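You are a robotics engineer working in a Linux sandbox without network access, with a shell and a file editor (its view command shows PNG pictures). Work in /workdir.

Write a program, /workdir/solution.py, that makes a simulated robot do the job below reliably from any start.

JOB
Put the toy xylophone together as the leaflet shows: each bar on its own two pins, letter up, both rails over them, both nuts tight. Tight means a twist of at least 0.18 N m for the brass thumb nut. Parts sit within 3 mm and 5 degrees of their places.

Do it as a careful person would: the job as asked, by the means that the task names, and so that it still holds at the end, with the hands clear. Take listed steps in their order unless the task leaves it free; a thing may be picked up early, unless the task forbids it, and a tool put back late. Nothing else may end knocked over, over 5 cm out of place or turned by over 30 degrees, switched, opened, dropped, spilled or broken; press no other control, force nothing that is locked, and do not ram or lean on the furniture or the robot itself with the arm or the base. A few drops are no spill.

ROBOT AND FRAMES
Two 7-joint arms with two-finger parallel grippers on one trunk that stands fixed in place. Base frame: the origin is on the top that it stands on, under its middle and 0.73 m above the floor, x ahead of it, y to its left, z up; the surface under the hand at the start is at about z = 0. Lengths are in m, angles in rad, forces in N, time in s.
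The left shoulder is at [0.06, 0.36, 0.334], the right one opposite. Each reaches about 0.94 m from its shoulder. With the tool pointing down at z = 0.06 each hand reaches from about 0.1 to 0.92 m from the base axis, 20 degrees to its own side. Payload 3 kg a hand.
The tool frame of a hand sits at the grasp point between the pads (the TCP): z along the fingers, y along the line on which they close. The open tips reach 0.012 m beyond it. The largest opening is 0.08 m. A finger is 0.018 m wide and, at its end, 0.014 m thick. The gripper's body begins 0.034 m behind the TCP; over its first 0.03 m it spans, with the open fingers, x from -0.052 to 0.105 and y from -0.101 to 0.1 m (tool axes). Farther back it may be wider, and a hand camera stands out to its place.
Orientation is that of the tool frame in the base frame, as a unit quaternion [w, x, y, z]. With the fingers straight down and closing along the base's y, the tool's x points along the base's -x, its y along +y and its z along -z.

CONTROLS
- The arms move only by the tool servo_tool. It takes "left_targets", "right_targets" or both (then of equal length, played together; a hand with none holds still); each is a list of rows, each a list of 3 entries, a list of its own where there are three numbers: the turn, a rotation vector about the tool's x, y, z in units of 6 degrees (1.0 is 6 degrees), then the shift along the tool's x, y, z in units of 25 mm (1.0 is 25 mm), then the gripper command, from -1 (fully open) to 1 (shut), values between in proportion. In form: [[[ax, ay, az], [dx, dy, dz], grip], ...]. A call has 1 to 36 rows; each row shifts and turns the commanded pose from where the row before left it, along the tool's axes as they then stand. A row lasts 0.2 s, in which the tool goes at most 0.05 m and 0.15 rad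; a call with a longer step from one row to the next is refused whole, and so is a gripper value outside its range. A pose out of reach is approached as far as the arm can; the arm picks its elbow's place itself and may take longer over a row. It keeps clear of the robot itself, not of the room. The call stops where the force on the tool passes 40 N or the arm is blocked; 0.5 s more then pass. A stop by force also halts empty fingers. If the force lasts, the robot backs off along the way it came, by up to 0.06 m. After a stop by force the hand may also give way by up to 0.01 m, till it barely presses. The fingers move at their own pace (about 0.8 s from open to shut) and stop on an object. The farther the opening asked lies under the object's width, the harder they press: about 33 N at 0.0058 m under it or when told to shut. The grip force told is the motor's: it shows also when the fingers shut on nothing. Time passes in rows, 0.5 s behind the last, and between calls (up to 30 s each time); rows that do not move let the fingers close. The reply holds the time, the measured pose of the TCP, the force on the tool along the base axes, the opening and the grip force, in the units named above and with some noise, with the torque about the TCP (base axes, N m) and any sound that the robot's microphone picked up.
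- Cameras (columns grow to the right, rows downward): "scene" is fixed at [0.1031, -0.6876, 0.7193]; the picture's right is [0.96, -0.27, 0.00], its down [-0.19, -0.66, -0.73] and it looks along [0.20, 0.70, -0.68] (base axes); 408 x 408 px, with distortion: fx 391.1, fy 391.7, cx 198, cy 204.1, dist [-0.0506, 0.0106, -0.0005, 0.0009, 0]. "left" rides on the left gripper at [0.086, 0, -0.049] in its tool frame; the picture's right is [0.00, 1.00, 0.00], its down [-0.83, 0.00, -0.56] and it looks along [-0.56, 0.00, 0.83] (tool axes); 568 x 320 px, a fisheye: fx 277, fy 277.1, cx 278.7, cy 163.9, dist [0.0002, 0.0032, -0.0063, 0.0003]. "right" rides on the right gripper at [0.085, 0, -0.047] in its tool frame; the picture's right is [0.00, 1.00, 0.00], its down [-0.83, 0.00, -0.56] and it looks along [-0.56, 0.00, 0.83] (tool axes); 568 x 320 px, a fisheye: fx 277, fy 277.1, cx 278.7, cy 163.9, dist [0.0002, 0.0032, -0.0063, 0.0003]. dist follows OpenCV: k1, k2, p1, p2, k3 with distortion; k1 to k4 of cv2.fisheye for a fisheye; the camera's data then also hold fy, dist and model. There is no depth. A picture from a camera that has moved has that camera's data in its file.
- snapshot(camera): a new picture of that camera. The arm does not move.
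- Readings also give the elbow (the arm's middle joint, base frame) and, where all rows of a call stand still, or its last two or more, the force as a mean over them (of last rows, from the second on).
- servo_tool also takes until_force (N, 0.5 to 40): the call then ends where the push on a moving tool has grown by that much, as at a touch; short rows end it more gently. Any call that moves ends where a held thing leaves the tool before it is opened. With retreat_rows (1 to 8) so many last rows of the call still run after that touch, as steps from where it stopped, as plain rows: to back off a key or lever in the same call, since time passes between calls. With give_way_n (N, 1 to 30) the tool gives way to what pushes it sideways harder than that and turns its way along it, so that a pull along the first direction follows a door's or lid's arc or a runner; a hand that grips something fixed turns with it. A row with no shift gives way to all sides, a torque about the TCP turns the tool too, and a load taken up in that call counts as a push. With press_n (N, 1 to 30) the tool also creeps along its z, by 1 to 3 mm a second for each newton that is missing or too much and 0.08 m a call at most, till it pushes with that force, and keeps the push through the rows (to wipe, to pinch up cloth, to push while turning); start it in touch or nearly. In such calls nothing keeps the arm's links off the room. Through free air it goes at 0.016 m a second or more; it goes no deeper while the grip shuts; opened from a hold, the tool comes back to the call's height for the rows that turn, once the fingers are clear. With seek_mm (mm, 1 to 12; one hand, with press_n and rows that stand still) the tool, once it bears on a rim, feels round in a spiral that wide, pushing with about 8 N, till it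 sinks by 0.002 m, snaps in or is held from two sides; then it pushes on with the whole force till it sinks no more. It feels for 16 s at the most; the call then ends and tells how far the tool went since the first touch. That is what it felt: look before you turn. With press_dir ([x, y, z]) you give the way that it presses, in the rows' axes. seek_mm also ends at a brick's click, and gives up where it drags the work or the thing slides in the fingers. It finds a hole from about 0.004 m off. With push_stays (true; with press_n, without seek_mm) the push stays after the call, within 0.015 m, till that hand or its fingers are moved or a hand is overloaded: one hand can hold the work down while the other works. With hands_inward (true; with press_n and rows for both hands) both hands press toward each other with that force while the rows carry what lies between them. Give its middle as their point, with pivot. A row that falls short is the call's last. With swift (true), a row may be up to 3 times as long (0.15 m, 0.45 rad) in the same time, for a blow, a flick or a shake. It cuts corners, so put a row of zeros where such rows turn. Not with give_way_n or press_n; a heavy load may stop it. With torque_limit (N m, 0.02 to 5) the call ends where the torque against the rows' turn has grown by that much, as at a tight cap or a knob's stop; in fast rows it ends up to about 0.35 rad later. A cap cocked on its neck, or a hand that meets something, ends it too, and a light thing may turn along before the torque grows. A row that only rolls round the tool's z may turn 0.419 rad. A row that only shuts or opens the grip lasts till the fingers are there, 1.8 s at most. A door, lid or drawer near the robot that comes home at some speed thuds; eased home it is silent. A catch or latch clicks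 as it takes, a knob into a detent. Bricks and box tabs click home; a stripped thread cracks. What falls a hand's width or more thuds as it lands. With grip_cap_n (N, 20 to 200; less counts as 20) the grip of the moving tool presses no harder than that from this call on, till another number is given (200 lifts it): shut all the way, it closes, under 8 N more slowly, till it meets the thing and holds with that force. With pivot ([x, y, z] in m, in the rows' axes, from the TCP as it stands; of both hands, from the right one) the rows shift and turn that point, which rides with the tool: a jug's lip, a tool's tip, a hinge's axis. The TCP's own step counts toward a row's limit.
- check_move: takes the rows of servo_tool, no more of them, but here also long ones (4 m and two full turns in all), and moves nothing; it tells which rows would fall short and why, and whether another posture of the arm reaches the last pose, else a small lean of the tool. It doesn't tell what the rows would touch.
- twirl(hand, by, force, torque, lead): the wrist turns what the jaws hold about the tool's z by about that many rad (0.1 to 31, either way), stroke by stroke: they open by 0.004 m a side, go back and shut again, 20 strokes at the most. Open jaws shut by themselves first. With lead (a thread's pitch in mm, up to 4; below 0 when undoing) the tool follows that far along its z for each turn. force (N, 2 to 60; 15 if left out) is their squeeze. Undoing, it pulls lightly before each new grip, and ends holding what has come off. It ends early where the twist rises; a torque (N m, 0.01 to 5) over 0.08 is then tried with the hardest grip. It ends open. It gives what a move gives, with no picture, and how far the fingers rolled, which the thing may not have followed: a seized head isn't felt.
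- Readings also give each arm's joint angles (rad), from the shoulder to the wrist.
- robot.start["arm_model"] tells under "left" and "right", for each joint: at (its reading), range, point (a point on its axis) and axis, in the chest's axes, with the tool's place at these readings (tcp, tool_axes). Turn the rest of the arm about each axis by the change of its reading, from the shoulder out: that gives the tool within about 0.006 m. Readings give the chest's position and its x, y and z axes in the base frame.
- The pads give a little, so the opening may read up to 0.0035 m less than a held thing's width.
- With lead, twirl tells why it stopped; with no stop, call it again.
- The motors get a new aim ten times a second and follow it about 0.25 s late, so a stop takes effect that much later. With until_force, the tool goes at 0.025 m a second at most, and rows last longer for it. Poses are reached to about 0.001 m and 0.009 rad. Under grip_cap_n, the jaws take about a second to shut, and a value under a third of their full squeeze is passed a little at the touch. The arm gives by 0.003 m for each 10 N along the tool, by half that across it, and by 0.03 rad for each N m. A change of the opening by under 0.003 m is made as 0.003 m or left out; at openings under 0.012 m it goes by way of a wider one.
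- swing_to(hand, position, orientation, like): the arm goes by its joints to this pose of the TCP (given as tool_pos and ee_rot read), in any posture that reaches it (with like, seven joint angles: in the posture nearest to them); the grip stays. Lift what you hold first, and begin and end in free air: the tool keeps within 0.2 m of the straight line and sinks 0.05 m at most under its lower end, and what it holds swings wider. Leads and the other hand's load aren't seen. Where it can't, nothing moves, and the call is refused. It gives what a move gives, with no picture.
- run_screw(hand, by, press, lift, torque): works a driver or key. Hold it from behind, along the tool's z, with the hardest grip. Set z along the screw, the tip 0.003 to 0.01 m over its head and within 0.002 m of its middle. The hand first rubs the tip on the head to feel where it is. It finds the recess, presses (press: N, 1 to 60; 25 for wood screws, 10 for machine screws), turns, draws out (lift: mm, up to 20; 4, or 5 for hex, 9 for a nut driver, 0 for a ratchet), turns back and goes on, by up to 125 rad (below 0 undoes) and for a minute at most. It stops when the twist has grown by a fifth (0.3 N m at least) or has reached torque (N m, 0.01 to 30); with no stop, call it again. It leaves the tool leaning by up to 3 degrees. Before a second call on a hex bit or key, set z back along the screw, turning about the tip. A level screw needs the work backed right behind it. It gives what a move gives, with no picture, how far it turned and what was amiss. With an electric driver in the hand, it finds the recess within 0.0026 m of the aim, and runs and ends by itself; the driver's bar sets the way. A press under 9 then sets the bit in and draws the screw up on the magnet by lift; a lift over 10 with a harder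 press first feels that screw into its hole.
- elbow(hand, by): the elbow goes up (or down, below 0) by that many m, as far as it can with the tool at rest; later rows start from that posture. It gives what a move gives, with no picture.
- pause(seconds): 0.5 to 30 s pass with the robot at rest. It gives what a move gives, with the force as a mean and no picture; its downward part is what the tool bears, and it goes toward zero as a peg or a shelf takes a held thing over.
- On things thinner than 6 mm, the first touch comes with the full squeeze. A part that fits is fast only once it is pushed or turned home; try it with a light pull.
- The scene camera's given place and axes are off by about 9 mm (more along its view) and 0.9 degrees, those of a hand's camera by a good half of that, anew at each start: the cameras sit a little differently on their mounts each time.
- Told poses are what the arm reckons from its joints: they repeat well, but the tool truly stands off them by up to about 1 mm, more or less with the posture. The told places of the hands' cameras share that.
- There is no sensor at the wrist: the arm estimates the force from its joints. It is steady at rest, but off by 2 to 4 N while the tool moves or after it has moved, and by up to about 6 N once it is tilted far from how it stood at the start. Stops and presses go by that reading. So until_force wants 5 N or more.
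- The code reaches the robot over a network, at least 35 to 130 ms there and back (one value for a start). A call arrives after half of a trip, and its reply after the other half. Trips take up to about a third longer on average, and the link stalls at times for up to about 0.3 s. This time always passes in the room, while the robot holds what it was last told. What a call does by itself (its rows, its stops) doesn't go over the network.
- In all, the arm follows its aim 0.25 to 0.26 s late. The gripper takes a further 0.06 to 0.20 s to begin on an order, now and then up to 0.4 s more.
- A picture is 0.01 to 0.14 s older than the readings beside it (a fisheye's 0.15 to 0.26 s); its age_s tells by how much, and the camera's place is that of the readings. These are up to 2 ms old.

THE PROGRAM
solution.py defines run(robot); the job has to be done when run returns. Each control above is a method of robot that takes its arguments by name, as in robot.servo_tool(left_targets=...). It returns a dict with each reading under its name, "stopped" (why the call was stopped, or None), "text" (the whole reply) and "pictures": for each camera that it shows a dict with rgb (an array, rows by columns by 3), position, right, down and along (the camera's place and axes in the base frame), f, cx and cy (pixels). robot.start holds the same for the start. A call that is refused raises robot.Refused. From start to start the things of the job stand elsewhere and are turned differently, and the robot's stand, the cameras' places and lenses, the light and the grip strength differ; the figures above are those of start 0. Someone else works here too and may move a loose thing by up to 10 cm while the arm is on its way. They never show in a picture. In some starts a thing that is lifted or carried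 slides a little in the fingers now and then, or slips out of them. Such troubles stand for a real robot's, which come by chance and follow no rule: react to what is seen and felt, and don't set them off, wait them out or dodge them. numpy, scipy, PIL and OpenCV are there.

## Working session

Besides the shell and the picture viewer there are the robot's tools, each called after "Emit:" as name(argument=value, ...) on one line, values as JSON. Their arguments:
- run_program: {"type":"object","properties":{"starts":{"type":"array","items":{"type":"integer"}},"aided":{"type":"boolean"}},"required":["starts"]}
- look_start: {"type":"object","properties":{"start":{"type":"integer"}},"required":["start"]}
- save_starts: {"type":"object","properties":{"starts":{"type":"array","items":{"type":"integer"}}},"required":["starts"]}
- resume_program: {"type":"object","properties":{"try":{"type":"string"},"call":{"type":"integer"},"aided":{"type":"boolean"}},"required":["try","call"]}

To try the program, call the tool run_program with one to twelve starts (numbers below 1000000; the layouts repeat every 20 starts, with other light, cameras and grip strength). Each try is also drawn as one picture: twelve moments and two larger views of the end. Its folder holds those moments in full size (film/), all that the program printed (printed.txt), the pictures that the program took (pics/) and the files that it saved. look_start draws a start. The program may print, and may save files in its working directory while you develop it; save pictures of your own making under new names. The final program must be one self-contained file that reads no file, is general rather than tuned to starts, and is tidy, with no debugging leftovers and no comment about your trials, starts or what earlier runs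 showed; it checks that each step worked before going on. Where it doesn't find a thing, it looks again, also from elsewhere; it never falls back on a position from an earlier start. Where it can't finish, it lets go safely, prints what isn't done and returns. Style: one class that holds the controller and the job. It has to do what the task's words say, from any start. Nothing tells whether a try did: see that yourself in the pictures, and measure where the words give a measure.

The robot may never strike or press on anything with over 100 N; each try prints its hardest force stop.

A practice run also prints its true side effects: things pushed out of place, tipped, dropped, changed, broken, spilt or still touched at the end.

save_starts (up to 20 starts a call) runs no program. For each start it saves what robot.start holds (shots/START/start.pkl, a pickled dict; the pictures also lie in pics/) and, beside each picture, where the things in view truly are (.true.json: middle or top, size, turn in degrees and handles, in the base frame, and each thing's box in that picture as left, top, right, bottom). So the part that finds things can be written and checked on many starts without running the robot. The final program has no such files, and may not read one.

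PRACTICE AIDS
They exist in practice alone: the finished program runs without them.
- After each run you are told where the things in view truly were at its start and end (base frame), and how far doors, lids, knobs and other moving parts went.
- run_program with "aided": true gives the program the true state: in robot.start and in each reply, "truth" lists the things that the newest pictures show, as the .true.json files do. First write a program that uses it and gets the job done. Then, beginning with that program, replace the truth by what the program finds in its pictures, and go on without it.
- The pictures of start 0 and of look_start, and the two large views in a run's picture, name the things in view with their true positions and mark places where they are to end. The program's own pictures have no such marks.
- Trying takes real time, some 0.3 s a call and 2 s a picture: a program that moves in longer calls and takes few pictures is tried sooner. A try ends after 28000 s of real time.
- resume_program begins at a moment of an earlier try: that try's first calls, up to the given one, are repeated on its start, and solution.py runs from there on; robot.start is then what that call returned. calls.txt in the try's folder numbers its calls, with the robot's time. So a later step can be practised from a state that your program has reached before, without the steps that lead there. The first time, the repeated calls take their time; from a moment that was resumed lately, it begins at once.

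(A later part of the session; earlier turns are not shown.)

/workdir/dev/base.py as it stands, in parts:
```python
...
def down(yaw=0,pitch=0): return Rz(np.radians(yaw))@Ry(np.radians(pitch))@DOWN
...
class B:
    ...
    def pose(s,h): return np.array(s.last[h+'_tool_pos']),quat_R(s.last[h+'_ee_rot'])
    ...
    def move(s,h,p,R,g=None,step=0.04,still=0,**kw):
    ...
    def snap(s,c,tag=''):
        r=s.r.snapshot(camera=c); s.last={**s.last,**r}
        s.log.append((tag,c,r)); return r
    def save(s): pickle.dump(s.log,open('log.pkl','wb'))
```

View /tmp/a.png

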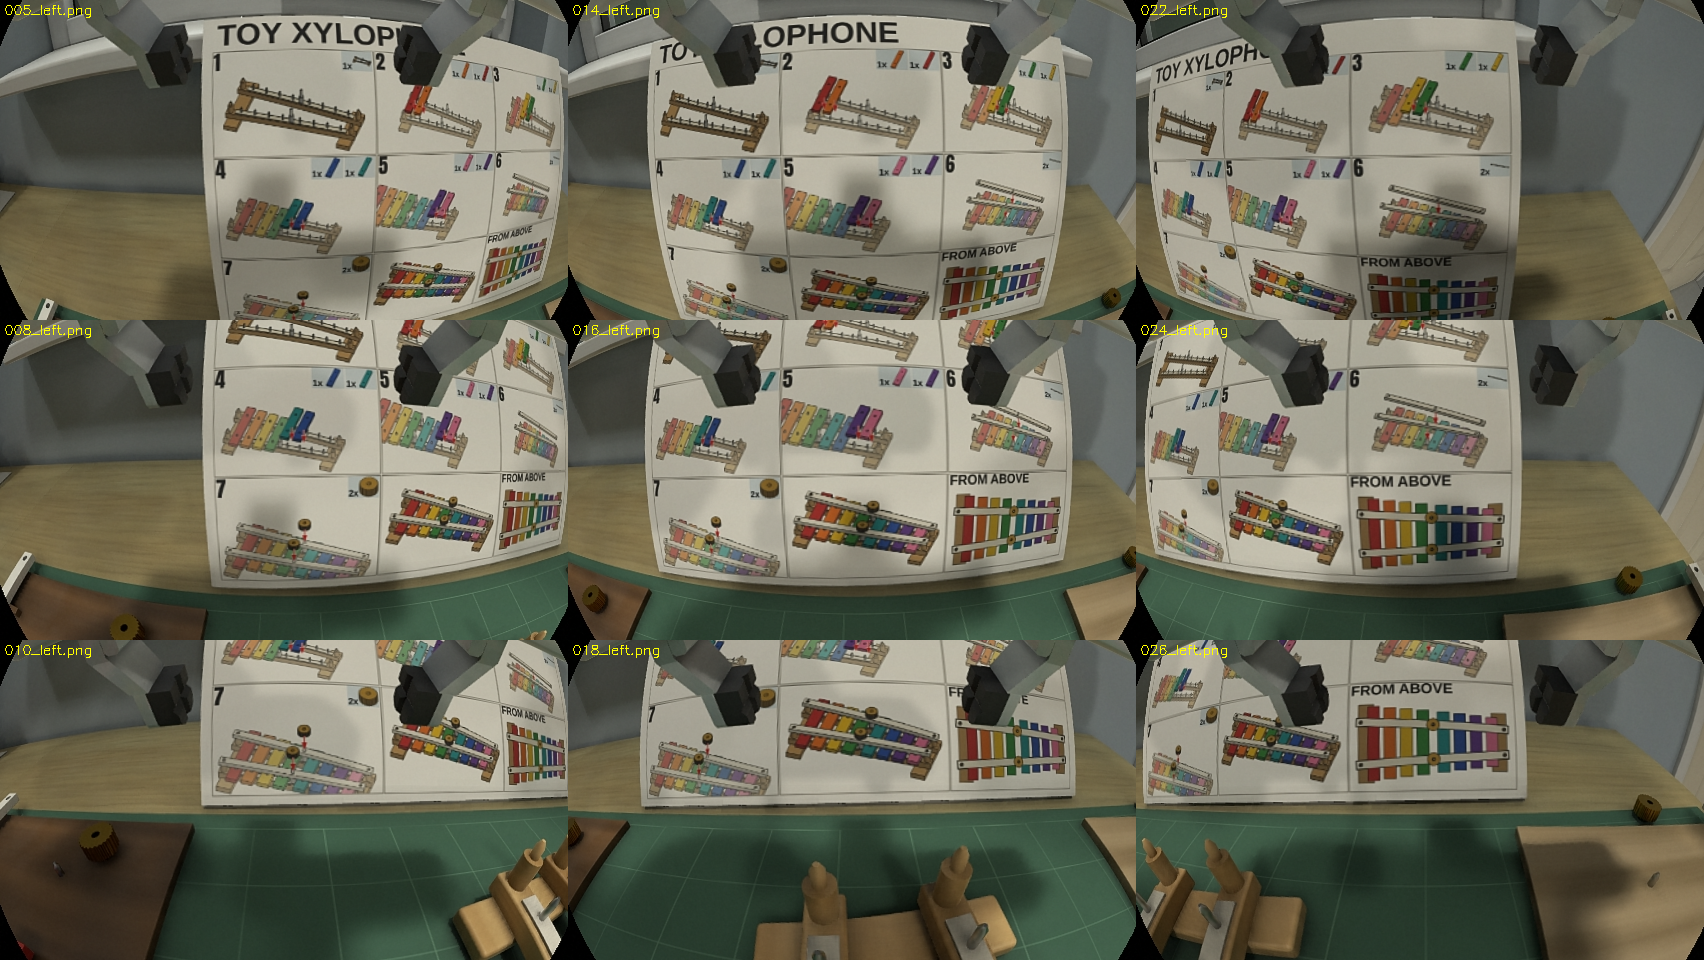

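View /tmp/b.png

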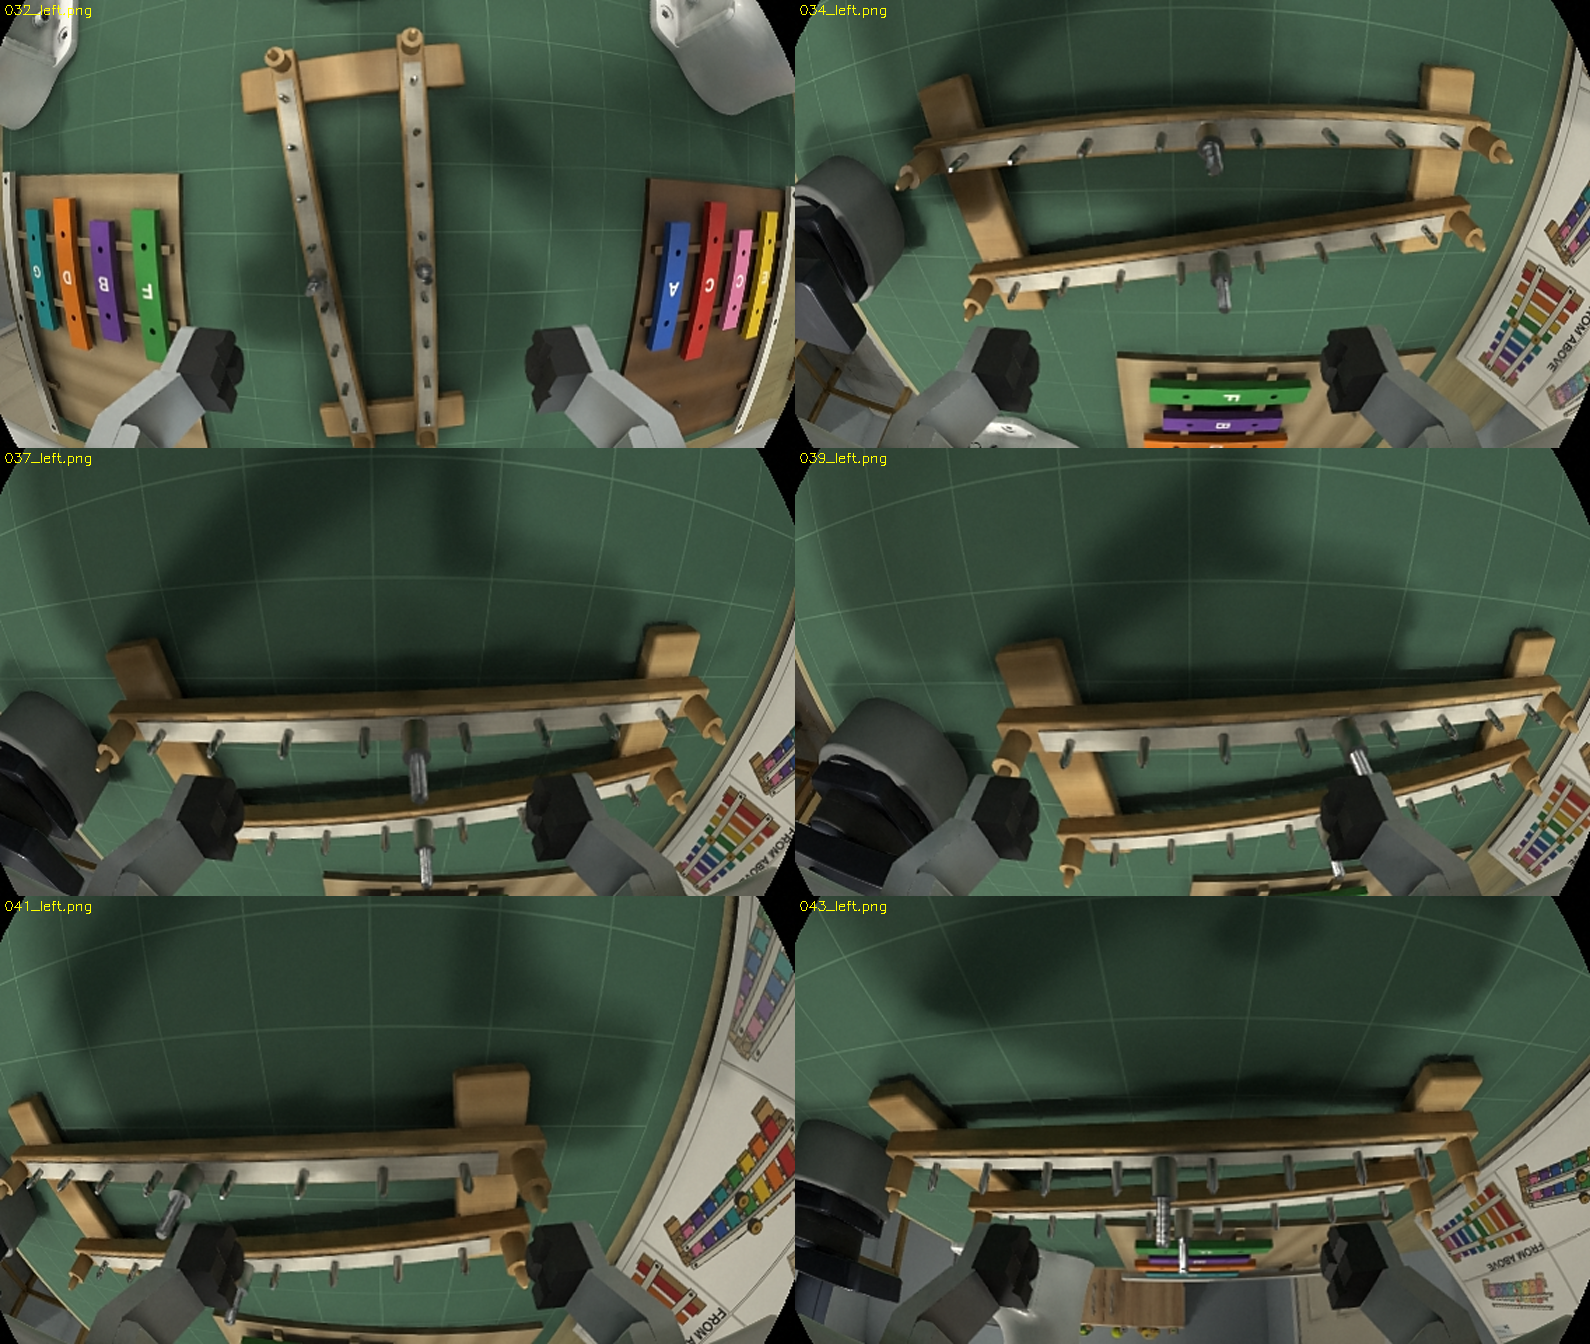

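```bash
cd /workdir; cat > dev/e2.py <<'EOF'
def run(robot):
    b=B(robot)
    b.move('left',[0.45,0.36,0.3],down())
    b.move('right',[0.45,-0.3,0.25],down())
    def chk(h,p,R):
        p0,R0=b.pose(h)
        w=Rot.from_matrix(R0.T@R).as_rotvec()
        rows=b.rows(h,p0,R,-1,astep=1.0)
        b0=dict(b.last)
        Rc=R
        rows.append([[0,0,0],list(R.T@(np.array(p)-p0)/0.025),-1])
        r=robot.check_move(**{h+'_targets':rows})
        print('CHECK',h,p,np.round(R[:,0],2),np.round(R[:,2],2),{k:v for k,v in r.items() if k not in('truth','pictures','text')},'\n   ',r['text'])
    for p in ([0.30,-0.26,0.02],[0.28,-0.36,0.02],[0.23,-0.345,0.02]):
        for yaw in (0,179,-179):
            chk('right',p,down(yaw))
    r=b.move('right',[0.30,-0.26,0.2],down())
    r=b.move('right',[0.30,-0.26,0.08],down()); print(r['text'])
    r=b.move('right',[0.45,-0.26,0.2],down()); print(r['text'])
    r=b.move('right',[0.45,-0.26,0.2],down(90)); print(r['text'])
    r=b.move('right',[0.45,-0.26,0.2],down(180)); print(r['text'])
    for p in ([0.30,-0.26,0.02],[0.28,-0.36,0.02],[0.23,-0.345,0.02]):
        chk('right',p,down(180))
    r=b.move('right',[0.28,-0.31,0.15],down(180)); print(r['text'])
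    b.snap('right');b.snap('scene')
    r=b.move('right',[0.28,-0.31,0.06],down(180)); print(r['text'])
    b.snap('right');b.snap('scene')
    r=b.move('right',[0.23,-0.345,0.06],down(180)); print(r['text'])
    b.snap('right');b.snap('scene')
    b.save()
EOF
cat dev/base.py dev/e2.py > solution.py
```

```text
(no output)
```

Emit:
run_program(starts=[0], aided=true)

```text
start 0: the program ran to its end; ended at 18 s after 28 calls; force stops 0; side effects: none; picture: runs/004_start0/film.png
truly, at the start (base frame, m): xylophone frame middle [0.266, 0.02, 0.035], turned 6.0 degrees; blue tone bar middle [0.293, 0.275, 0.021], turned -90.0 degrees; red tone bar middle [0.293, 0.325, 0.021], turned -90.0 degrees; pink tone bar middle [0.293, 0.375, 0.021], turned -90.0 degrees; yellow tone bar middle [0.293, 0.425, 0.021], turned -90.0 degrees; keeper rail middle [0.35, 0.475, 0.021], turned 0.0 degrees; green tone bar middle [0.287, -0.162, 0.021], turned -94.0 degrees; purple tone bar middle [0.284, -0.212, 0.021], turned -94.0 degrees; orange tone bar middle [0.281, -0.262, 0.021], turned -94.0 degrees; teal tone bar middle [0.278, -0.312, 0.021], turned -94.0 degrees; keeper rail middle [0.332, -0.365, 0.021], turned -4.0 degrees; brass thumb nut middle [0.453, 0.306, 0.017], turned 60.0 degrees; brass thumb nut middle [0.496, -0.284, 0.009], turned 113.0 degrees; xylophone leaflet middle [0.615, 0.043, 0.133], turned -89.0 degrees; pale parts board middle [0.333, -0.265, 0.01], turned -94.0 degrees; window sash middle [0.852, 0.007, 0.685], turned to 0.0 degrees (shut 0.0, open 80.0)
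truly, at the end (base frame, m): xylophone frame middle [0.266, 0.02, 0.035], turned 6.0 degrees; blue tone bar middle [0.293, 0.275, 0.021], turned -90.0 degrees; red tone bar middle [0.293, 0.325, 0.021], turned -90.0 degrees; pink tone bar middle [0.293, 0.375, 0.021], turned -90.0 degrees; yellow tone bar middle [0.293, 0.425, 0.021], turned -90.0 degrees; keeper rail middle [0.35, 0.475, 0.021], turned 0.0 degrees; green tone bar middle [0.287, -0.162, 0.021], turned -94.0 degrees; purple tone bar middle [0.284, -0.212, 0.021], turned -94.0 degrees; orange tone bar middle [0.281, -0.262, 0.021], turned -94.0 degrees; teal tone bar middle [0.278, -0.312, 0.021], turned -94.0 degrees; keeper rail middle [0.332, -0.365, 0.021], turned -4.0 degrees; brass thumb nut middle [0.453, 0.306, 0.017], turned 60.0 degrees; brass thumb nut middle [0.496, -0.284, 0.009], turned 113.0 degrees; pale parts board middle [0.333, -0.265, 0.01], turned -94.0 degrees; dark parts board middle [0.345, 0.375, 0.01], turned -90.0 degrees; buggy wing middle [0.45, 0.65, 0.043], turned -90.0 degrees
truly, parts that move: window sash turns from 0 (shut) to 80 (open) degrees: 0 at the start, 0 to 0 on the way, 0 at the end
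, 3.035, 1.134, 1.066, -3.644]
right_elbow: [-0.103, -0.15, 0.5241]
right hand out of reach, approached as far as the arm can: row 4 (row 4: joint 4, 7 at its end (1 is at the shoulder); short by 0.006 m and 0.0 rad)
right joints allow a turn about the tool's z of: [3.84, 0.0]
chest position: [0.0001, -0.0002, 0.3339]
chest axes: [[1.0, 0.0, 0.0], [0.0, 1.0, 0.0], [0.0, 0.0, 1.0]]
right t 17.3 goal [ 0.28 -0.31  0.06] err [38.8 13.  98.1] [-0.46  0.34 -0.23] F [-1.0, 1.2, 1.1] op 0.08 []
time: 17.3
left_tool_pos: [0.4504, 0.3598, 0.3001]
left_ee_rot: [0.001, 0.0, 1.0, -0.001]
left_wrist_force: [-0.5, 0.4, -0.3]
left_wrist_torque: [0.02, -0.23, 0.06]
left_opening: 0.08
left_grasp_force: 0.1
left_joint angles: [0.099, -0.449, -0.098, 2.613, -0.049, 0.974, 0.038]
left_elbow: [-0.0019, 0.374, 0.6541]
right_tool_pos: [0.3188, -0.297, 0.1581]
right_ee_rot: [0.004, 1.0, -0.002, -0.003]
right_wrist_force: [-1.0, 1.2, 1.1]
right_wrist_torque: [-0.3, -0.18, -0.02]
right_opening: 0.08
right_grasp_force: 0.1
right_joint angles: [-0.621, -1.014, 1.213, 3.033, 1.141, 1.056, -3.637]
right_elbow: [-0.101, -0.1501, 0.526]
right hand out of reach, approached as far as the arm can: row 1 (row 1: joint 4, 7 at its end (1 is at the shoulder); short by 0.033 m and 0.0 rad)
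right joints allow a turn about the tool's z of: [4.014, 0.0]
chest position: [0.0001, -0.0001, 0.3339]
chest axes: [[1.0, 0.0, 0.0], [0.0, 1.0, 0.0], [0.0, 0.0, 1.0]]
right t 18.2 goal [ 0.23  -0.345  0.06 ] err [88.5 46.8 97. ] [-0.46  0.34 -0.23] F [0.4, 1.4, 1.0] op 0.08 []
time: 18.2
left_tool_pos: [0.4504, 0.3597, 0.3001]
left_ee_rot: [0.001, 0.0, 1.0, -0.001]
left_wrist_force: [-0.5, 0.4, -0.3]
left_wrist_torque: [0.02, -0.23, 0.06]
left_opening: 0.08
left_grasp_force: 0.1
left_joint angles: [0.099, -0.449, -0.098, 2.613, -0.049, 0.974, 0.038]
left_elbow: [-0.0019, 0.374, 0.6541]
right_tool_pos: [0.3185, -0.2982, 0.157]
right_ee_rot: [0.004, 1.0, -0.002, -0.003]
right_wrist_force: [0.4, 1.4, 1.0]
right_wrist_torque: [-0.26, -0.04, -0.02]
right_opening: 0.08
right_grasp_force: 0.1
right_joint angles: [-0.623, -1.011, 1.215, 3.035, 1.145, 1.051, -3.641]
right_elbow: [-0.0999, -0.1499, 0.5261]
right hand out of reach, approached as far as the arm can: row 1 (row 1: joint 4, 7 at its end (1 is at the shoulder); short by 0.034 m and 0.0 rad)
right joints allow a turn about the tool's z of: [4.014, 0.0]
chest position: [0.0001, -0.0001, 0.3339]
chest axes: [[1.0, 0.0, 0.0], [0.0, 1.0, 0.0], [0.0, 0.0, 1.0]]
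```

```bash
cd /workdir; grep -v -E "^(left_|chest|time|right_wrist|right_open|right_grasp|right_ee)" runs/004_start0/printed.txt | cut -c1-700
```

```text
left t 1.9 goal [0.45 0.36 0.3 ] err [-0.2  0.2  0.2] [-0.34 -0.34 -0.11] F [-0.8, -2.4, 1.0] op 0.08 []
right t 3.1 goal [ 0.45 -0.3   0.25] err [-0.7 -0.4  0.3] [0.11 0.11 0.23] F [-0.3, 1.9, -0.7] op 0.08 []
CHECK right [0.3, -0.26, 0.02] [-1.  0.  0.] [ 0.  0. -1.] {'stopped': None, 'every row is in reach': ''} 
    every row is in reach
CHECK right [0.3, -0.26, 0.02] [ 1.   -0.02  0.  ] [ 0.  0. -1.] {'stopped': None, 'right hand would fall short': 'row 5 (row 5: joint 3, 7 at its end (1 is at the shoulder); short by 0.024 m and 0.0 rad; another posture of the arm reaches the last pose)'} 
    right hand would fall short: row 5 (row 5: joint 3, 7 at its end (1 is at the shoulder); short by 0.024 m and 0.0 rad; another posture of the arm reaches the last pose)
CHECK right [0.3, -0.26, 0.02] [1.   0.02 0.  ] [ 0.  0. -1.] {'stopped': None, 'right hand would fall short': 'row 4, 5 (row 4: joint 2, 7 at its end (1 is at the shoulder); short by 0.001 m and 0.244 rad; another posture of the arm reaches the last pose)'} 
    right hand would fall short: row 4, 5 (row 4: joint 2, 7 at its end (1 is at the shoulder); short by 0.001 m and 0.244 rad; another posture of the arm reaches the last pose)
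CHECK right [0.28, -0.36, 0.02] [-1.  0.  0.] [ 0.  0. -1.] {'stopped': None, 'every row is in reach': ''} 
    every row is in reach
CHECK right [0.28, -0.36, 0.02] [ 1.   -0.02  0.  ] [ 0.  0. -1.] {'stopped': None, 'right hand would fall short': "row 5 (row 5: the arm would meet the robot's body; short by 0.102 m and 0.0 rad; another posture of the arm reaches the last pose)"} 
    right hand would fall short: row 5 (row 5: the arm would meet the robot's body; short by 0.102 m and 0.0 rad; another posture of the arm reaches the last pose)
CHECK right [0.28, -0.36, 0.02] [1.   0.02 0.  ] [ 0.  0. -1.] {'stopped': None, 'right hand would fall short': 'row 4, 5 (row 4: joint 2, 7 at its end (1 is at the shoulder); short by 0.001 m and 0.244 rad; another posture of the arm reaches the last pose)'} 
    right hand would fall short: row 4, 5 (row 4: joint 2, 7 at its end (1 is at the shoulder); short by 0.001 m and 0.244 rad; another posture of the arm reaches the last pose)
CHECK right [0.23, -0.345, 0.02] [-1.  0.  0.] [ 0.  0. -1.] {'stopped': None, 'right hand would fall short': "row 2 (row 2: the arm would meet the robot's body; short by 0.129 m and 0.0 rad; no clear posture reaches the last pose from here; it does with the tool turned by [0.0, 0.524, 0.0] rad about the base axes)"} 
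    right hand would fall short: row 2 (row 2: the arm would meet the robot's body; short by 0.129 m and 0.0 rad; no clear posture reaches the last pose from here; it does with the tool turned by [0.0, 0.524, 0.0] rad about the base axes)
CHECK right [0.23, -0.345, 0.02] [ 1.   -0.02  0.  ] [ 0.  0. -1.] {'stopped': None, 'right hand would fall short': "row 5 (row 5: the arm would meet the robot's body; short by 0.155 m and 0.0 rad; another posture of the arm reaches the last pose)"} 
    right hand would fall short: row 5 (row 5: the arm would meet the robot's body; short by 0.155 m and 0.0 rad; another posture of the arm reaches the last pose)
CHECK right [0.23, -0.345, 0.02] [1.   0.02 0.  ] [ 0.  0. -1.] {'stopped': None, 'right hand would fall short': 'row 4, 5 (row 4: joint 2, 7 at its end (1 is at the shoulder); short by 0.001 m and 0.244 rad; another posture of the arm reaches the last pose)'} 
    right hand would fall short: row 4, 5 (row 4: joint 2, 7 at its end (1 is at the shoulder); short by 0.001 m and 0.244 rad; another posture of the arm reaches the last pose)
right t 5.8 goal [ 0.3  -0.26  0.2 ] err [ 0.6  0.6 -0.2] [-0.11 -0.23  0.  ] F [-0.5, 1.9, 0.1] op 0.08 []
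right t 7.0 goal [ 0.3  -0.26  0.08] err [ 0.  -0.4 -0.4] [ 0.    0.11 -0.34] F [-0.8, 0.2, -0.1] op 0.08 []
right_tool_pos: [0.3, -0.2604, 0.0796]
right_joint angles: [-0.677, -1.183, 1.705, 3.004, 1.648, 1.171, -0.52]
right_elbow: [-0.1201, -0.1099, 0.443]
right joints allow a turn about the tool's z of: [2.443, -0.175]
right t 8.9 goal [ 0.45 -0.26  0.2 ] err [ 0.2  0.  -0.1] [-0.11  0.34  0.34] F [-0.9, 1.9, -0.5] op 0.08 []
right_tool_pos: [0.4502, -0.26, 0.1999]
right_joint angles: [-1.107, -0.977, 1.377, 2.595, 1.084, 1.169, -0.522]
right_elbow: [0.019, -0.0971, 0.524]
right joints allow a turn about the tool's z of: [2.618, -3.665]
right t 11.8 goal [ 0.45 -0.26  0.2 ] err [ 0.1  0.6 -0.2] [ 0.16 -0.32 -0.16] F [-0.6, 0.3, -1.3] op 0.08 []
right_tool_pos: [0.4501, -0.2594, 0.1998]
right_joint angles: [-1.002, -0.695, 1.311, 2.632, 0.878, 0.937, -1.948]
right_elbow: [0.0271, -0.1599, 0.5901]
right joints allow a turn about the tool's z of: [4.014, -2.094]
right t 14.8 goal [ 0.45 -0.26  0.2 ] err [ 0.1  0.2 -0.2] [ 0.23 -0.   -0.23] F [-0.7, 1.1, 0.7] op 0.08 []
right_tool_pos: [0.4501, -0.2598, 0.1998]
right_joint angles: [-0.792, -0.422, 1.101, 2.665, 0.565, 0.759, -3.299]
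right_elbow: [0.0452, -0.2401, 0.638]
right joints allow a turn about the tool's z of: [5.76, -0.524]
CHECK right [0.3, -0.26, 0.02] [ 1. -0.  0.] [ 0.  0. -1.] {'stopped': None, 'every row is in reach': ''} 
    every row is in reach
CHECK right [0.28, -0.36, 0.02] [ 1. -0.  0.] [ 0.  0. -1.] {'stopped': None, 'right hand would fall short': 'row 2 (row 2: joint 4, 7 at its end (1 is at the shoulder); short by 0.078 m and 0.0 rad; another posture of the arm reaches the last pose)'} 
    right hand would fall short: row 2 (row 2: joint 4, 7 at its end (1 is at the shoulder); short by 0.078 m and 0.0 rad; another posture of the arm reaches the last pose)
CHECK right [0.23, -0.345, 0.02] [ 1. -0.  0.] [ 0.  0. -1.] {'stopped': None, 'right hand would fall short': 'row 2 (row 2: joint 4, 7 at its end (1 is at the shoulder); short by 0.129 m and 0.0 rad; another posture of the arm reaches the last pose)'} 
    right hand would fall short: row 2 (row 2: joint 4, 7 at its end (1 is at the shoulder); short by 0.129 m and 0.0 rad; another posture of the arm reaches the last pose)
right t 16.4 goal [ 0.28 -0.31  0.15] err [39.3 11.4 12.1] [ 0.    0.   -0.11] F [-1.3, 2.4, 0.0] op 0.08 []
right_tool_pos: [0.3193, -0.2986, 0.1621]
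right_joint angles: [-0.618, -1.026, 1.192, 3.035, 1.134, 1.066, -3.644]
right_elbow: [-0.103, -0.15, 0.5241]
right hand out of reach, approached as far as the arm can: row 4 (row 4: joint 4, 7 at its end (1 is at the shoulder); short by 0.006 m and 0.0 rad)
right joints allow a turn about the tool's z of: [3.84, 0.0]
right t 17.3 goal [ 0.28 -0.31  0.06] err [38.8 13.  98.1] [-0.46  0.34 -0.23] F [-1.0, 1.2, 1.1] op 0.08 []
right_tool_pos: [0.3188, -0.297, 0.1581]
right_joint angles: [-0.621, -1.014, 1.213, 3.033, 1.141, 1.056, -3.637]
right_elbow: [-0.101, -0.1501, 0.526]
right hand out of reach, approached as far as the arm can: row 1 (row 1: joint 4, 7 at its end (1 is at the shoulder); short by 0.033 m and 0.0 rad)
right joints allow a turn about the tool's z of: [4.014, 0.0]
right t 18.2 goal [ 0.23  -0.345  0.06 ] err [88.5 46.8 97. ] [-0.46  0.34 -0.23] F [0.4, 1.4, 1.0] op 0.08 []
right_tool_pos: [0.3185, -0.2982, 0.157]
right_joint angles: [-0.623, -1.011, 1.215, 3.035, 1.145, 1.051, -3.641]
right_elbow: [-0.0999, -0.1499, 0.5261]
right hand out of reach, approached as far as the arm can: row 1 (row 1: joint 4, 7 at its end (1 is at the shoulder); short by 0.034 m and 0.0 rad)
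right joints allow a turn about the tool's z of: [4.014, 0.0]
```

```bash
cd /workdir; cat > dev/kin.py <<'EOF'
import numpy as np
from scipy.spatial.transform import Rotation as Rot
class Arm:
    def __init__(s,m,chest):
        s.at=np.array(m['at']); s.lim=np.array(m['range']); s.pt=np.array(m['point'])+chest
        s.ax=np.array(m['axis']); s.ax/=np.linalg.norm(s.ax,axis=1)[:,None]
        s.tcp=np.array(m['tcp'])+chest
        s.R0=Rot.from_matrix(np.array(m['tool_axes']).T).as_matrix()
    def fk(s,q):
        q=np.atleast_2d(q); n=len(q)
        R=np.tile(np.eye(3),(n,1,1)); t=np.zeros((n,3)); P=[];A=[]
        for i in range(7):
            P.append(R@s.pt[i]+t); A.append(R@s.ax[i])
            Ri=Rot.from_rotvec(np.outer(q[:,i]-s.at[i],s.ax[i])).as_matrix()
            R=R@Ri; t=P[-1]-R@s.pt[i]
        return R@s.tcp+t,R@s.R0,np.stack(P,1),np.stack(A,1)
    def ik(s,p,R,q,iters=40,margin=0.0,fix7=False):
        q=np.array(np.atleast_2d(q),float)
        for _ in range(iters):
            pp,RR,P,A=s.fk(q)
            e=np.hstack([p-pp,0.3*Rot.from_matrix(R@RR.transpose(0,2,1)).as_rotvec()])
            J=np.concatenate([np.cross(A,pp[:,None]-P),0.3*A],2).transpose(0,2,1)
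            if fix7: J[:,:,6]=0
            dq=(J.transpose(0,2,1)@np.linalg.solve(J@J.transpose(0,2,1)+1e-4*np.eye(6),e[...,None]))[...,0]
            dq*=np.minimum(1,0.5/(np.abs(dq).max(1)+1e-9))[:,None]
            q=np.clip(q+dq,s.lim[:,0]+margin,s.lim[:,1]-margin)
        return q,np.linalg.norm(e,axis=1)<5e-4
EOF
cat > /tmp/t.py <<'EOF'
import sys,pickle; sys.path.insert(0,'dev')
from kin import *; from base import *
np.set_printoptions(precision=2,suppress=True,linewidth=200)
d=pickle.load(open('shots/0/start.pkl','rb'))
rng=np.random.default_rng(0)
for h,sg in(('right',-1),('left',1)):
  a=Arm(d['arm_model'][h],np.array(d['chest position']))
  for p,yaw in(([0.29,sg*0.36,0.03],0),([0.29,sg*0.36,0.03],180),([0.23,sg*0.36,0.03],180)):
    print(h,p,yaw)
    q7=np.arange(-3.6,2.05,0.3)
    for v in q7:
        q=rng.uniform(a.lim[:,0],a.lim[:,1],(60,7)); q[:,3]=2.7;q[:,6]=v
        q,ok=a.ik(np.array(p),down(yaw),q,fix7=True,iters=60)
        q=q[ok]; q=q[np.unique(np.round(q,1),axis=0,return_index=True)[1]]
        pp,RR,P,A=a.fk(q) if len(q) else (0,0,[],0)
        seen=[]
        for qq,PP in zip(q,P):
            if PP[3][2]>0.3 and not any(np.abs(qq-o).max()<0.2 for o in seen): seen.append(qq); print('  ',qq,'elbow',PP[3],'wrist',PP[4])
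EOF
python3 /tmp/t.py
```

```text
right [0.29, -0.36, 0.03] 0
   [ 0.03  0.33 -0.15  2.68 -2.79 -0.14 -3.6 ] elbow [ 0.24 -0.37  0.61] wrist [ 0.37 -0.4   0.24]
   [-0.03  0.33  0.14  2.68  2.8  -0.14 -2.7 ] elbow [ 0.24 -0.35  0.61] wrist [ 0.37 -0.32  0.24]
   [-0.04  0.32  0.23  2.72  2.57 -0.13 -2.4 ] elbow [ 0.24 -0.35  0.61] wrist [ 0.35 -0.3   0.24]
   [-0.04  0.31  0.29  2.76  2.34 -0.12 -2.1 ] elbow [ 0.23 -0.34  0.61] wrist [ 0.33 -0.28  0.24]
   [ 0.02  0.28  0.29  2.82  2.1  -0.09 -1.8 ] elbow [ 0.22 -0.33  0.62] wrist [ 0.31 -0.27  0.24]
   [ 0.32  0.24  0.05  2.89  1.87 -0.01 -1.5 ] elbow [ 0.21 -0.31  0.62] wrist [ 0.28 -0.27  0.24]
   [-1.59 -0.47  2.12  2.97  1.77  0.41 -1.2 ] elbow [ 0.13 -0.18  0.6 ] wrist [ 0.26 -0.28  0.24]
   [-0.88  0.56  1.09  2.97  1.37 -0.51 -1.2 ] elbow [ 0.25 -0.47  0.58] wrist [ 0.26 -0.28  0.24]
   [ 1.56  0.47 -1.03  2.97  1.77  0.41 -1.2 ] elbow [ 0.13 -0.18  0.6 ] wrist [ 0.26 -0.28  0.24]
   [ 2.27 -0.56 -2.05  2.97  1.37 -0.51 -1.2 ] elbow [ 0.25 -0.47  0.58] wrist [ 0.26 -0.28  0.24]
   [-2.27 -0.56  2.05  2.97 -1.37 -0.5   1.2 ] elbow [ 0.24 -0.25  0.58] wrist [ 0.26 -0.44  0.24]
   [-1.56  0.47  1.03  2.97 -1.77  0.41  1.2 ] elbow [ 0.13 -0.54  0.6 ] wrist [ 0.26 -0.44  0.24]
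   [ 0.88  0.56 -1.09  2.97 -1.37 -0.5   1.2 ] elbow [ 0.24 -0.25  0.58] wrist [ 0.26 -0.44  0.24]
   [ 1.58 -0.47 -2.11  2.97 -1.77  0.41  1.2 ] elbow [ 0.13 -0.54  0.6 ] wrist [ 0.26 -0.44  0.24]
   [-0.32  0.24 -0.05  2.89 -1.87 -0.01  1.5 ] elbow [ 0.21 -0.41  0.62] wrist [ 0.28 -0.45  0.24]
   [-0.02  0.28 -0.29  2.83 -2.1  -0.09  1.8 ] elbow [ 0.22 -0.39  0.62] wrist [ 0.31 -0.45  0.24]
right [0.29, -0.36, 0.03] 180
   [-2.44 -0.4   2.18  3.01 -1.28 -0.34 -2.1 ] elbow [ 0.23 -0.3   0.61] wrist [ 0.25 -0.44  0.24]
   [-1.94  0.95  1.19  3.01 -1.86  0.9  -2.1 ] elbow [ 0.03 -0.64  0.49] wrist [ 0.25 -0.44  0.24]
   [ 0.7   0.4  -0.97  3.01 -1.28 -0.34 -2.1 ] elbow [ 0.23 -0.3   0.61] wrist [ 0.25 -0.44  0.24]
   [ 1.2  -0.95 -1.96  3.01 -1.86  0.9  -2.1 ] elbow [ 0.03 -0.64  0.49] wrist [ 0.25 -0.44  0.24]
   [-0.89  0.26  0.47  2.93 -1.78  0.12 -1.8 ] elbow [ 0.18 -0.46  0.62] wrist [ 0.27 -0.45  0.24]
   [ 2.25 -0.26 -2.67  2.93 -1.78  0.12 -1.8 ] elbow [ 0.18 -0.46  0.62] wrist [ 0.27 -0.45  0.24]
   [-0.12  0.26 -0.22  2.86 -1.97 -0.06 -1.5 ] elbow [ 0.22 -0.4   0.62] wrist [ 0.3  -0.45  0.24]
   [ 0.02  0.29 -0.3   2.8  -2.21 -0.11 -1.2 ] elbow [ 0.23 -0.38  0.61] wrist [ 0.32 -0.44  0.24]
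   [ 0.04  0.31 -0.26  2.74 -2.45 -0.13 -0.9 ] elbow [ 0.23 -0.37  0.61] wrist [ 0.34 -0.43  0.24]
   [ 0.04  0.33 -0.19  2.7  -2.68 -0.14 -0.6 ] elbow [ 0.24 -0.37  0.61] wrist [ 0.36 -0.41  0.24]
   [-0.04  0.33  0.19  2.7   2.68 -0.14  0.6 ] elbow [ 0.24 -0.35  0.61] wrist [ 0.36 -0.31  0.24]
   [-0.04  0.31  0.26  2.74  2.45 -0.13  0.9 ] elbow [ 0.23 -0.35  0.61] wrist [ 0.34 -0.29  0.24]
   [-0.02  0.29  0.3   2.8   2.21 -0.11  1.2 ] elbow [ 0.23 -0.34  0.61] wrist [ 0.32 -0.28  0.24]
   [ 0.12  0.26  0.22  2.86  1.97 -0.06  1.5 ] elbow [ 0.22 -0.32  0.62] wrist [ 0.3  -0.27  0.24]
   [-2.25 -0.26  2.68  2.93  1.78  0.12  1.8 ] elbow [ 0.18 -0.27  0.62] wrist [ 0.27 -0.27  0.24]
   [ 0.89  0.26 -0.47  2.93  1.78  0.12  1.8 ] elbow [ 0.18 -0.26  0.62] wrist [ 0.27 -0.27  0.24]
right [0.23, -0.36, 0.03] 180
   [-1.05  0.24  0.54  3.02 -2.16  0.15 -1.5 ] elbow [ 0.17 -0.46  0.62] wrist [ 0.24 -0.45  0.24]
   [ 2.09 -0.24 -2.6   3.02 -2.16  0.15 -1.5 ] elbow [ 0.17 -0.46  0.62] wrist [ 0.24 -0.45  0.24]
   [-0.58  0.23  0.18  2.96 -2.34  0.06 -1.2 ] elbow [ 0.19 -0.43  0.62] wrist [ 0.26 -0.44  0.24]
   [-0.32  0.24  0.02  2.91 -2.54  0.01 -0.9 ] elbow [ 0.21 -0.41  0.62] wrist [ 0.28 -0.43  0.24]
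   [-0.17  0.25 -0.03  2.87 -2.74 -0.02 -0.6 ] elbow [ 0.22 -0.39  0.62] wrist [ 0.3  -0.41  0.24]
   [ 0.17  0.25  0.03  2.87  2.74 -0.02  0.6 ] elbow [ 0.22 -0.33  0.62] wrist [ 0.3  -0.31  0.24]
   [ 0.32  0.24 -0.02  2.91  2.54  0.01  0.9 ] elbow [ 0.21 -0.31  0.62] wrist [ 0.28 -0.29  0.24]
   [ 0.58  0.23 -0.18  2.96  2.34  0.06  1.2 ] elbow [ 0.19 -0.29  0.62] wrist [ 0.26 -0.28  0.24]
   [-2.09 -0.24  2.6   3.02  2.16  0.15  1.5 ] elbow [ 0.17 -0.26  0.62] wrist [ 0.24 -0.27  0.24]
   [ 1.05  0.24 -0.54  3.02  2.16  0.15  1.5 ] elbow [ 0.17 -0.26  0.62] wrist [ 0.24 -0.27  0.24]
left [0.29, 0.36, 0.03] 0
   [ 0.03  0.33 -0.15  2.68 -2.79 -0.14 -3.6 ] elbow [0.24 0.37 0.61] wrist [0.37 0.4  0.24]
   [-0.03  0.33  0.14  2.68  2.8  -0.14 -2.7 ] elbow [0.24 0.35 0.61] wrist [0.37 0.32 0.24]
   [-0.04  0.32  0.23  2.72  2.57 -0.13 -2.4 ] elbow [0.24 0.35 0.61] wrist [0.35 0.3  0.24]
   [-0.04  0.31  0.29  2.76  2.34 -0.12 -2.1 ] elbow [0.23 0.34 0.61] wrist [0.33 0.28 0.24]
   [ 0.02  0.28  0.29  2.82  2.1  -0.09 -1.8 ] elbow [0.22 0.33 0.62] wrist [0.31 0.27 0.24]
   [ 0.32  0.24  0.05  2.89  1.87 -0.01 -1.5 ] elbow [0.21 0.31 0.62] wrist [0.28 0.27 0.24]
   [-1.58 -0.47  2.11  2.97  1.77  0.41 -1.2 ] elbow [0.13 0.18 0.6 ] wrist [0.26 0.28 0.24]
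   [-0.88  0.56  1.09  2.97  1.37 -0.5  -1.2 ] elbow [0.24 0.47 0.58] wrist [0.26 0.28 0.24]
   [ 1.56  0.47 -1.03  2.97  1.77  0.41 -1.2 ] elbow [0.13 0.18 0.6 ] wrist [0.26 0.28 0.24]
   [ 2.27 -0.56 -2.05  2.97  1.37 -0.5  -1.2 ] elbow [0.24 0.47 0.58] wrist [0.26 0.28 0.24]
   [-2.27 -0.56  2.05  2.97 -1.37 -0.5   1.2 ] elbow [0.24 0.25 0.58] wrist [0.26 0.44 0.24]
   [-1.56  0.47  1.03  2.97 -1.77  0.41  1.2 ] elbow [0.13 0.54 0.6 ] wrist [0.26 0.44 0.24]
   [ 0.88  0.56 -1.09  2.97 -1.37 -0.5   1.2 ] elbow [0.24 0.25 0.58] wrist [0.26 0.44 0.24]
   [ 1.58 -0.47 -2.12  2.97 -1.77  0.41  1.2 ] elbow [0.13 0.54 0.6 ] wrist [0.26 0.44 0.24]
   [-0.31  0.24 -0.06  2.89 -1.87 -0.01  1.5 ] elbow [0.21 0.41 0.62] wrist [0.28 0.45 0.24]
   [-0.02  0.28 -0.29  2.82 -2.1  -0.09  1.8 ] elbow [0.22 0.39 0.62] wrist [0.31 0.45 0.24]
left [0.29, 0.36, 0.03] 180
   [-1.94  0.94  1.19  3.01 -1.86  0.9  -2.1 ] elbow [0.03 0.64 0.49] wrist [0.25 0.44 0.24]
   [ 0.7   0.4  -0.97  3.01 -1.28 -0.34 -2.1 ] elbow [0.23 0.3  0.61] wrist [0.25 0.44 0.24]
   [ 1.2  -0.95 -1.95  3.01 -1.86  0.9  -2.1 ] elbow [0.03 0.64 0.49] wrist [0.25 0.44 0.24]
   [-0.89  0.26  0.46  2.93 -1.78  0.12 -1.8 ] elbow [0.18 0.45 0.62] wrist [0.27 0.45 0.24]
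   [ 2.25 -0.26 -2.67  2.93 -1.78  0.12 -1.8 ] elbow [0.18 0.46 0.62] wrist [0.27 0.45 0.24]
   [-0.12  0.26 -0.22  2.86 -1.98 -0.06 -1.5 ] elbow [0.22 0.4  0.62] wrist [0.3  0.45 0.24]
   [ 0.02  0.29 -0.3   2.8  -2.21 -0.11 -1.2 ] elbow [0.23 0.38 0.61] wrist [0.32 0.44 0.24]
   [ 0.04  0.31 -0.26  2.74 -2.45 -0.13 -0.9 ] elbow [0.23 0.37 0.61] wrist [0.34 0.43 0.24]
   [ 0.04  0.33 -0.19  2.7  -2.68 -0.14 -0.6 ] elbow [0.24 0.37 0.61] wrist [0.36 0.41 0.24]
   [-0.04  0.33  0.19  2.7   2.68 -0.14  0.6 ] elbow [0.24 0.35 0.61] wrist [0.36 0.31 0.24]
   [-0.04  0.31  0.26  2.74  2.45 -0.13  0.9 ] elbow [0.23 0.35 0.61] wrist [0.34 0.29 0.24]
   [-0.02  0.29  0.3   2.8   2.21 -0.11  1.2 ] elbow [0.23 0.34 0.61] wrist [0.32 0.28 0.24]
   [ 0.12  0.26  0.22  2.86  1.97 -0.06  1.5 ] elbow [0.22 0.32 0.62] wrist [0.3  0.27 0.24]
   [-2.24 -0.26  2.67  2.93  1.78  0.12  1.8 ] elbow [0.18 0.26 0.62] wrist [0.27 0.27 0.24]
   [ 0.9   0.26 -0.47  2.93  1.78  0.12  1.8 ] elbow [0.18 0.26 0.62] wrist [0.27 0.27 0.24]
left [0.23, 0.36, 0.03] 180
   [-1.05  0.24  0.54  3.02 -2.16  0.15 -1.5 ] elbow [0.17 0.46 0.62] wrist [0.24 0.45 0.24]
   [ 2.09 -0.24 -2.6   3.02 -2.16  0.15 -1.5 ] elbow [0.17 0.46 0.62] wrist [0.24 0.45 0.24]
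   [-0.58  0.23  0.18  2.96 -2.35  0.06 -1.2 ] elbow [0.19 0.43 0.62] wrist [0.26 0.44 0.24]
   [-0.32  0.24  0.02  2.91 -2.54  0.01 -0.9 ] elbow [0.21 0.41 0.62] wrist [0.28 0.43 0.24]
   [-0.17  0.25 -0.03  2.87 -2.74 -0.02 -0.6 ] elbow [0.22 0.39 0.62] wrist [0.3  0.41 0.24]
   [ 0.17  0.25  0.03  2.87  2.74 -0.02  0.6 ] elbow [0.22 0.33 0.62] wrist [0.3  0.31 0.24]
   [ 0.32  0.24 -0.02  2.91  2.54  0.01  0.9 ] elbow [0.21 0.31 0.62] wrist [0.28 0.29 0.24]
   [ 0.58  0.23 -0.18  2.96  2.34  0.06  1.2 ] elbow [0.19 0.29 0.62] wrist [0.26 0.28 0.24]
   [-2.09 -0.24  2.6   3.02  2.16  0.15  1.5 ] elbow [0.17 0.26 0.62] wrist [0.24 0.27 0.24]
   [ 1.06  0.24 -0.54  3.02  2.16  0.15  1.5 ] elbow [0.17 0.26 0.62] wrist [0.24 0.27 0.24]
```

```bash
cd /workdir; cat > dev/e3.py <<'EOF'
import time
def run(robot):
    b=B(robot); out=open('out.txt','w')
    def P(*a): print(*a,file=out,flush=True)
    np.set_printoptions(precision=3,suppress=True,linewidth=200)
    import builtins; globals()['print']=lambda *a,**k: builtins.print(*a,file=out,flush=True)
    arms={h:Arm(robot.start['arm_model'][h],np.array(robot.start['chest position'])) for h in('left','right')}
    def swing(h,p,R,seed):
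        q,ok=arms[h].ik(np.array(p),R,seed,fix7=True,iters=80)
        x,y,z,w=Rot.from_matrix(R).as_quat()
        t0=b.last['time']
        try:
            r=robot.swing_to(hand=h,position=list(p),orientation=[w,x,y,z],like=list(q[0])); b.last=r
            P('swing',p,ok,q[0],'->',r[h+'_joint angles'],'dt',round(r['time']-t0,1),r['stopped'],(np.array(r[h+'_tool_pos'])-p)*1000,[k for k in r if not k.startswith(('left_','right_','chest'))])
        except robot.Refused as e: P('REFUSED',p,q[0],e)
    def mv(h,p,R,**k):
        r=b.move(h,p,R,**k); P('   q',r[h+'_joint angles'],[ (k,v) for k,v in r.items() if 'reach' in k])
    mv('left',[0.45,0.40,0.25],down())
    mv('right',[0.45,-0.33,0.2],down())
    # nut close-ups
    mv('right',[0.50,-0.284,0.05],down(),still=1); b.snap('right','nut')
    mv('right',[0.475,-0.284,0.035],down(0,-25),still=1); b.snap('right','nut')
    mv('right',[0.53,-0.284,0.05],down(0,25),still=1); b.snap('right','nut')
    mv('right',[0.48,-0.375,0.07],down(0,15),still=1); b.snap('right','rail')
    mv('right',[0.40,-0.368,0.06],down(0,15),still=1); b.snap('right','rail')
    mv('right',[0.42,-0.39,0.12],down(0,0),still=1)
    mv('right',[0.42,-0.36,0.06],down(90,-20),still=1); b.snap('right','rail')
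    mv('right',[0.42,-0.33,0.15],down(0,0),still=1)
    swing('right',[0.281,-0.262,0.12],down(-4),[0.0,0.28,0.29,2.82,2.1,-0.09,-1.8]); b.snap('right','bars'); b.snap('scene')
    mv('right',[0.281,-0.262,0.06],down(-4),still=1); b.snap('right','bars')
    mv('right',[0.281,-0.262,0.025],down(-4),still=1); b.snap('right','bars')
    mv('right',[0.281,-0.262,0.12],down(-4),still=1)
    swing('right',[0.23,-0.345,0.12],down(180),[0.32,0.24,0,2.91,2.54,0,0.9]); b.snap('right','bars'); b.snap('scene')
    mv('right',[0.23,-0.345,0.05],down(180),still=1); b.snap('right','bars')
    mv('right',[0.23,-0.345,0.12],down(180),still=1)
    swing('right',[0.23,-0.345,0.12],down(180),[-0.32,0.24,0,2.91,-2.54,0,-0.9]); b.snap('right','bars')
    mv('right',[0.23,-0.345,0.05],down(180),still=1); b.snap('right','bars')
    mv('right',[0.23,-0.345,0.12],down(180),still=1)
    swing('right',[0.30,-0.05,0.15],down(96),[0.9,0,0,2.6,0,0.6,-0.7]); b.snap('right','frame')
    for x in (0.15,0.21,0.27,0.33,0.39):
        mv('right',[x,-0.03+(x-0.27)*0.1,0.09],down(96),still=1); b.snap('right','frame')
    for x in (0.39,0.27,0.16):
        mv('right',[x,0.06+(x-0.27)*0.1,0.11],down(96,25),still=1); b.snap('right','frame')
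    for x in (0.16,0.27,0.39):
        mv('right',[x,-0.075+(x-0.27)*0.1,0.06],down(96,-20),still=1) if x!=0.16 else (mv('right',[x,-0.085,0.12],down(96,-20)),mv('right',[x,-0.085,0.06],down(96,-20),still=1)); b.snap('right','frame')
    mv('right',[0.35,-0.03,0.15],down(96))
    mv('right',[0.25,0.0,0.15],down(180),still=1); b.snap('right','frame')
    mv('right',[0.16,0.0,0.11],down(180),still=1); b.snap('right','frame')
    b.save()
EOF
cat dev/base.py dev/kin.py dev/e3.py > solution.py
```

```text
(no output)
```

Emit:
run_program(starts=[0])

```text
start 0: the program ran to its end; ended at 67 s after 65 calls; force stops 1, the hardest at 48 N; side effects: none; picture: runs/005_start0/film.png
truly, at the start (base frame, m): xylophone frame middle [0.266, 0.02, 0.035], turned 6.0 degrees; blue tone bar middle [0.293, 0.275, 0.021], turned -90.0 degrees; red tone bar middle [0.293, 0.325, 0.021], turned -90.0 degrees; pink tone bar middle [0.293, 0.375, 0.021], turned -90.0 degrees; yellow tone bar middle [0.293, 0.425, 0.021], turned -90.0 degrees; keeper rail middle [0.35, 0.475, 0.021], turned 0.0 degrees; green tone bar middle [0.287, -0.162, 0.021], turned -94.0 degrees; purple tone bar middle [0.284, -0.212, 0.021], turned -94.0 degrees; orange tone bar middle [0.281, -0.262, 0.021], turned -94.0 degrees; teal tone bar middle [0.278, -0.312, 0.021], turned -94.0 degrees; keeper rail middle [0.332, -0.365, 0.021], turned -4.0 degrees; brass thumb nut middle [0.453, 0.306, 0.017], turned 60.0 degrees; brass thumb nut middle [0.496, -0.284, 0.009], turned 113.0 degrees; xylophone leaflet middle [0.615, 0.043, 0.133], turned -89.0 degrees; pale parts board middle [0.333, -0.265, 0.01], turned -94.0 degrees; window sash middle [0.852, 0.007, 0.685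], turned to 0.0 degrees (shut 0.0, open 80.0)
truly, at the end (base frame, m): xylophone frame middle [0.266, 0.02, 0.035], turned 6.0 degrees; blue tone bar middle [0.293, 0.275, 0.021], turned -90.0 degrees; red tone bar middle [0.293, 0.325, 0.021], turned -90.0 degrees; pink tone bar middle [0.293, 0.375, 0.021], turned -90.0 degrees; yellow tone bar middle [0.293, 0.425, 0.021], turned -90.0 degrees; keeper rail middle [0.35, 0.475, 0.021], turned 0.0 degrees; green tone bar middle [0.287, -0.162, 0.021], turned -94.0 degrees; purple tone bar middle [0.284, -0.212, 0.021], turned -94.0 degrees; orange tone bar middle [0.281, -0.262, 0.021], turned -94.0 degrees; teal tone bar middle [0.278, -0.312, 0.021], turned -94.0 degrees; keeper rail middle [0.332, -0.365, 0.021], turned -4.0 degrees; brass thumb nut middle [0.453, 0.306, 0.017], turned 60.0 degrees; brass thumb nut middle [0.496, -0.284, 0.009], turned 113.0 degrees; dark parts board middle [0.345, 0.375, 0.01], turned -90.0 degrees; buggy wing middle [0.45, 0.65, 0.043], turned -90.0 degrees; pale parts board middle [0.333, -0.265, 0.01], turned -94.0 degrees
truly, parts that move: window sash turns from 0 (shut) to 80 (open) degrees: 0 at the start, 0 to 0 on the way, 0 at the end
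```

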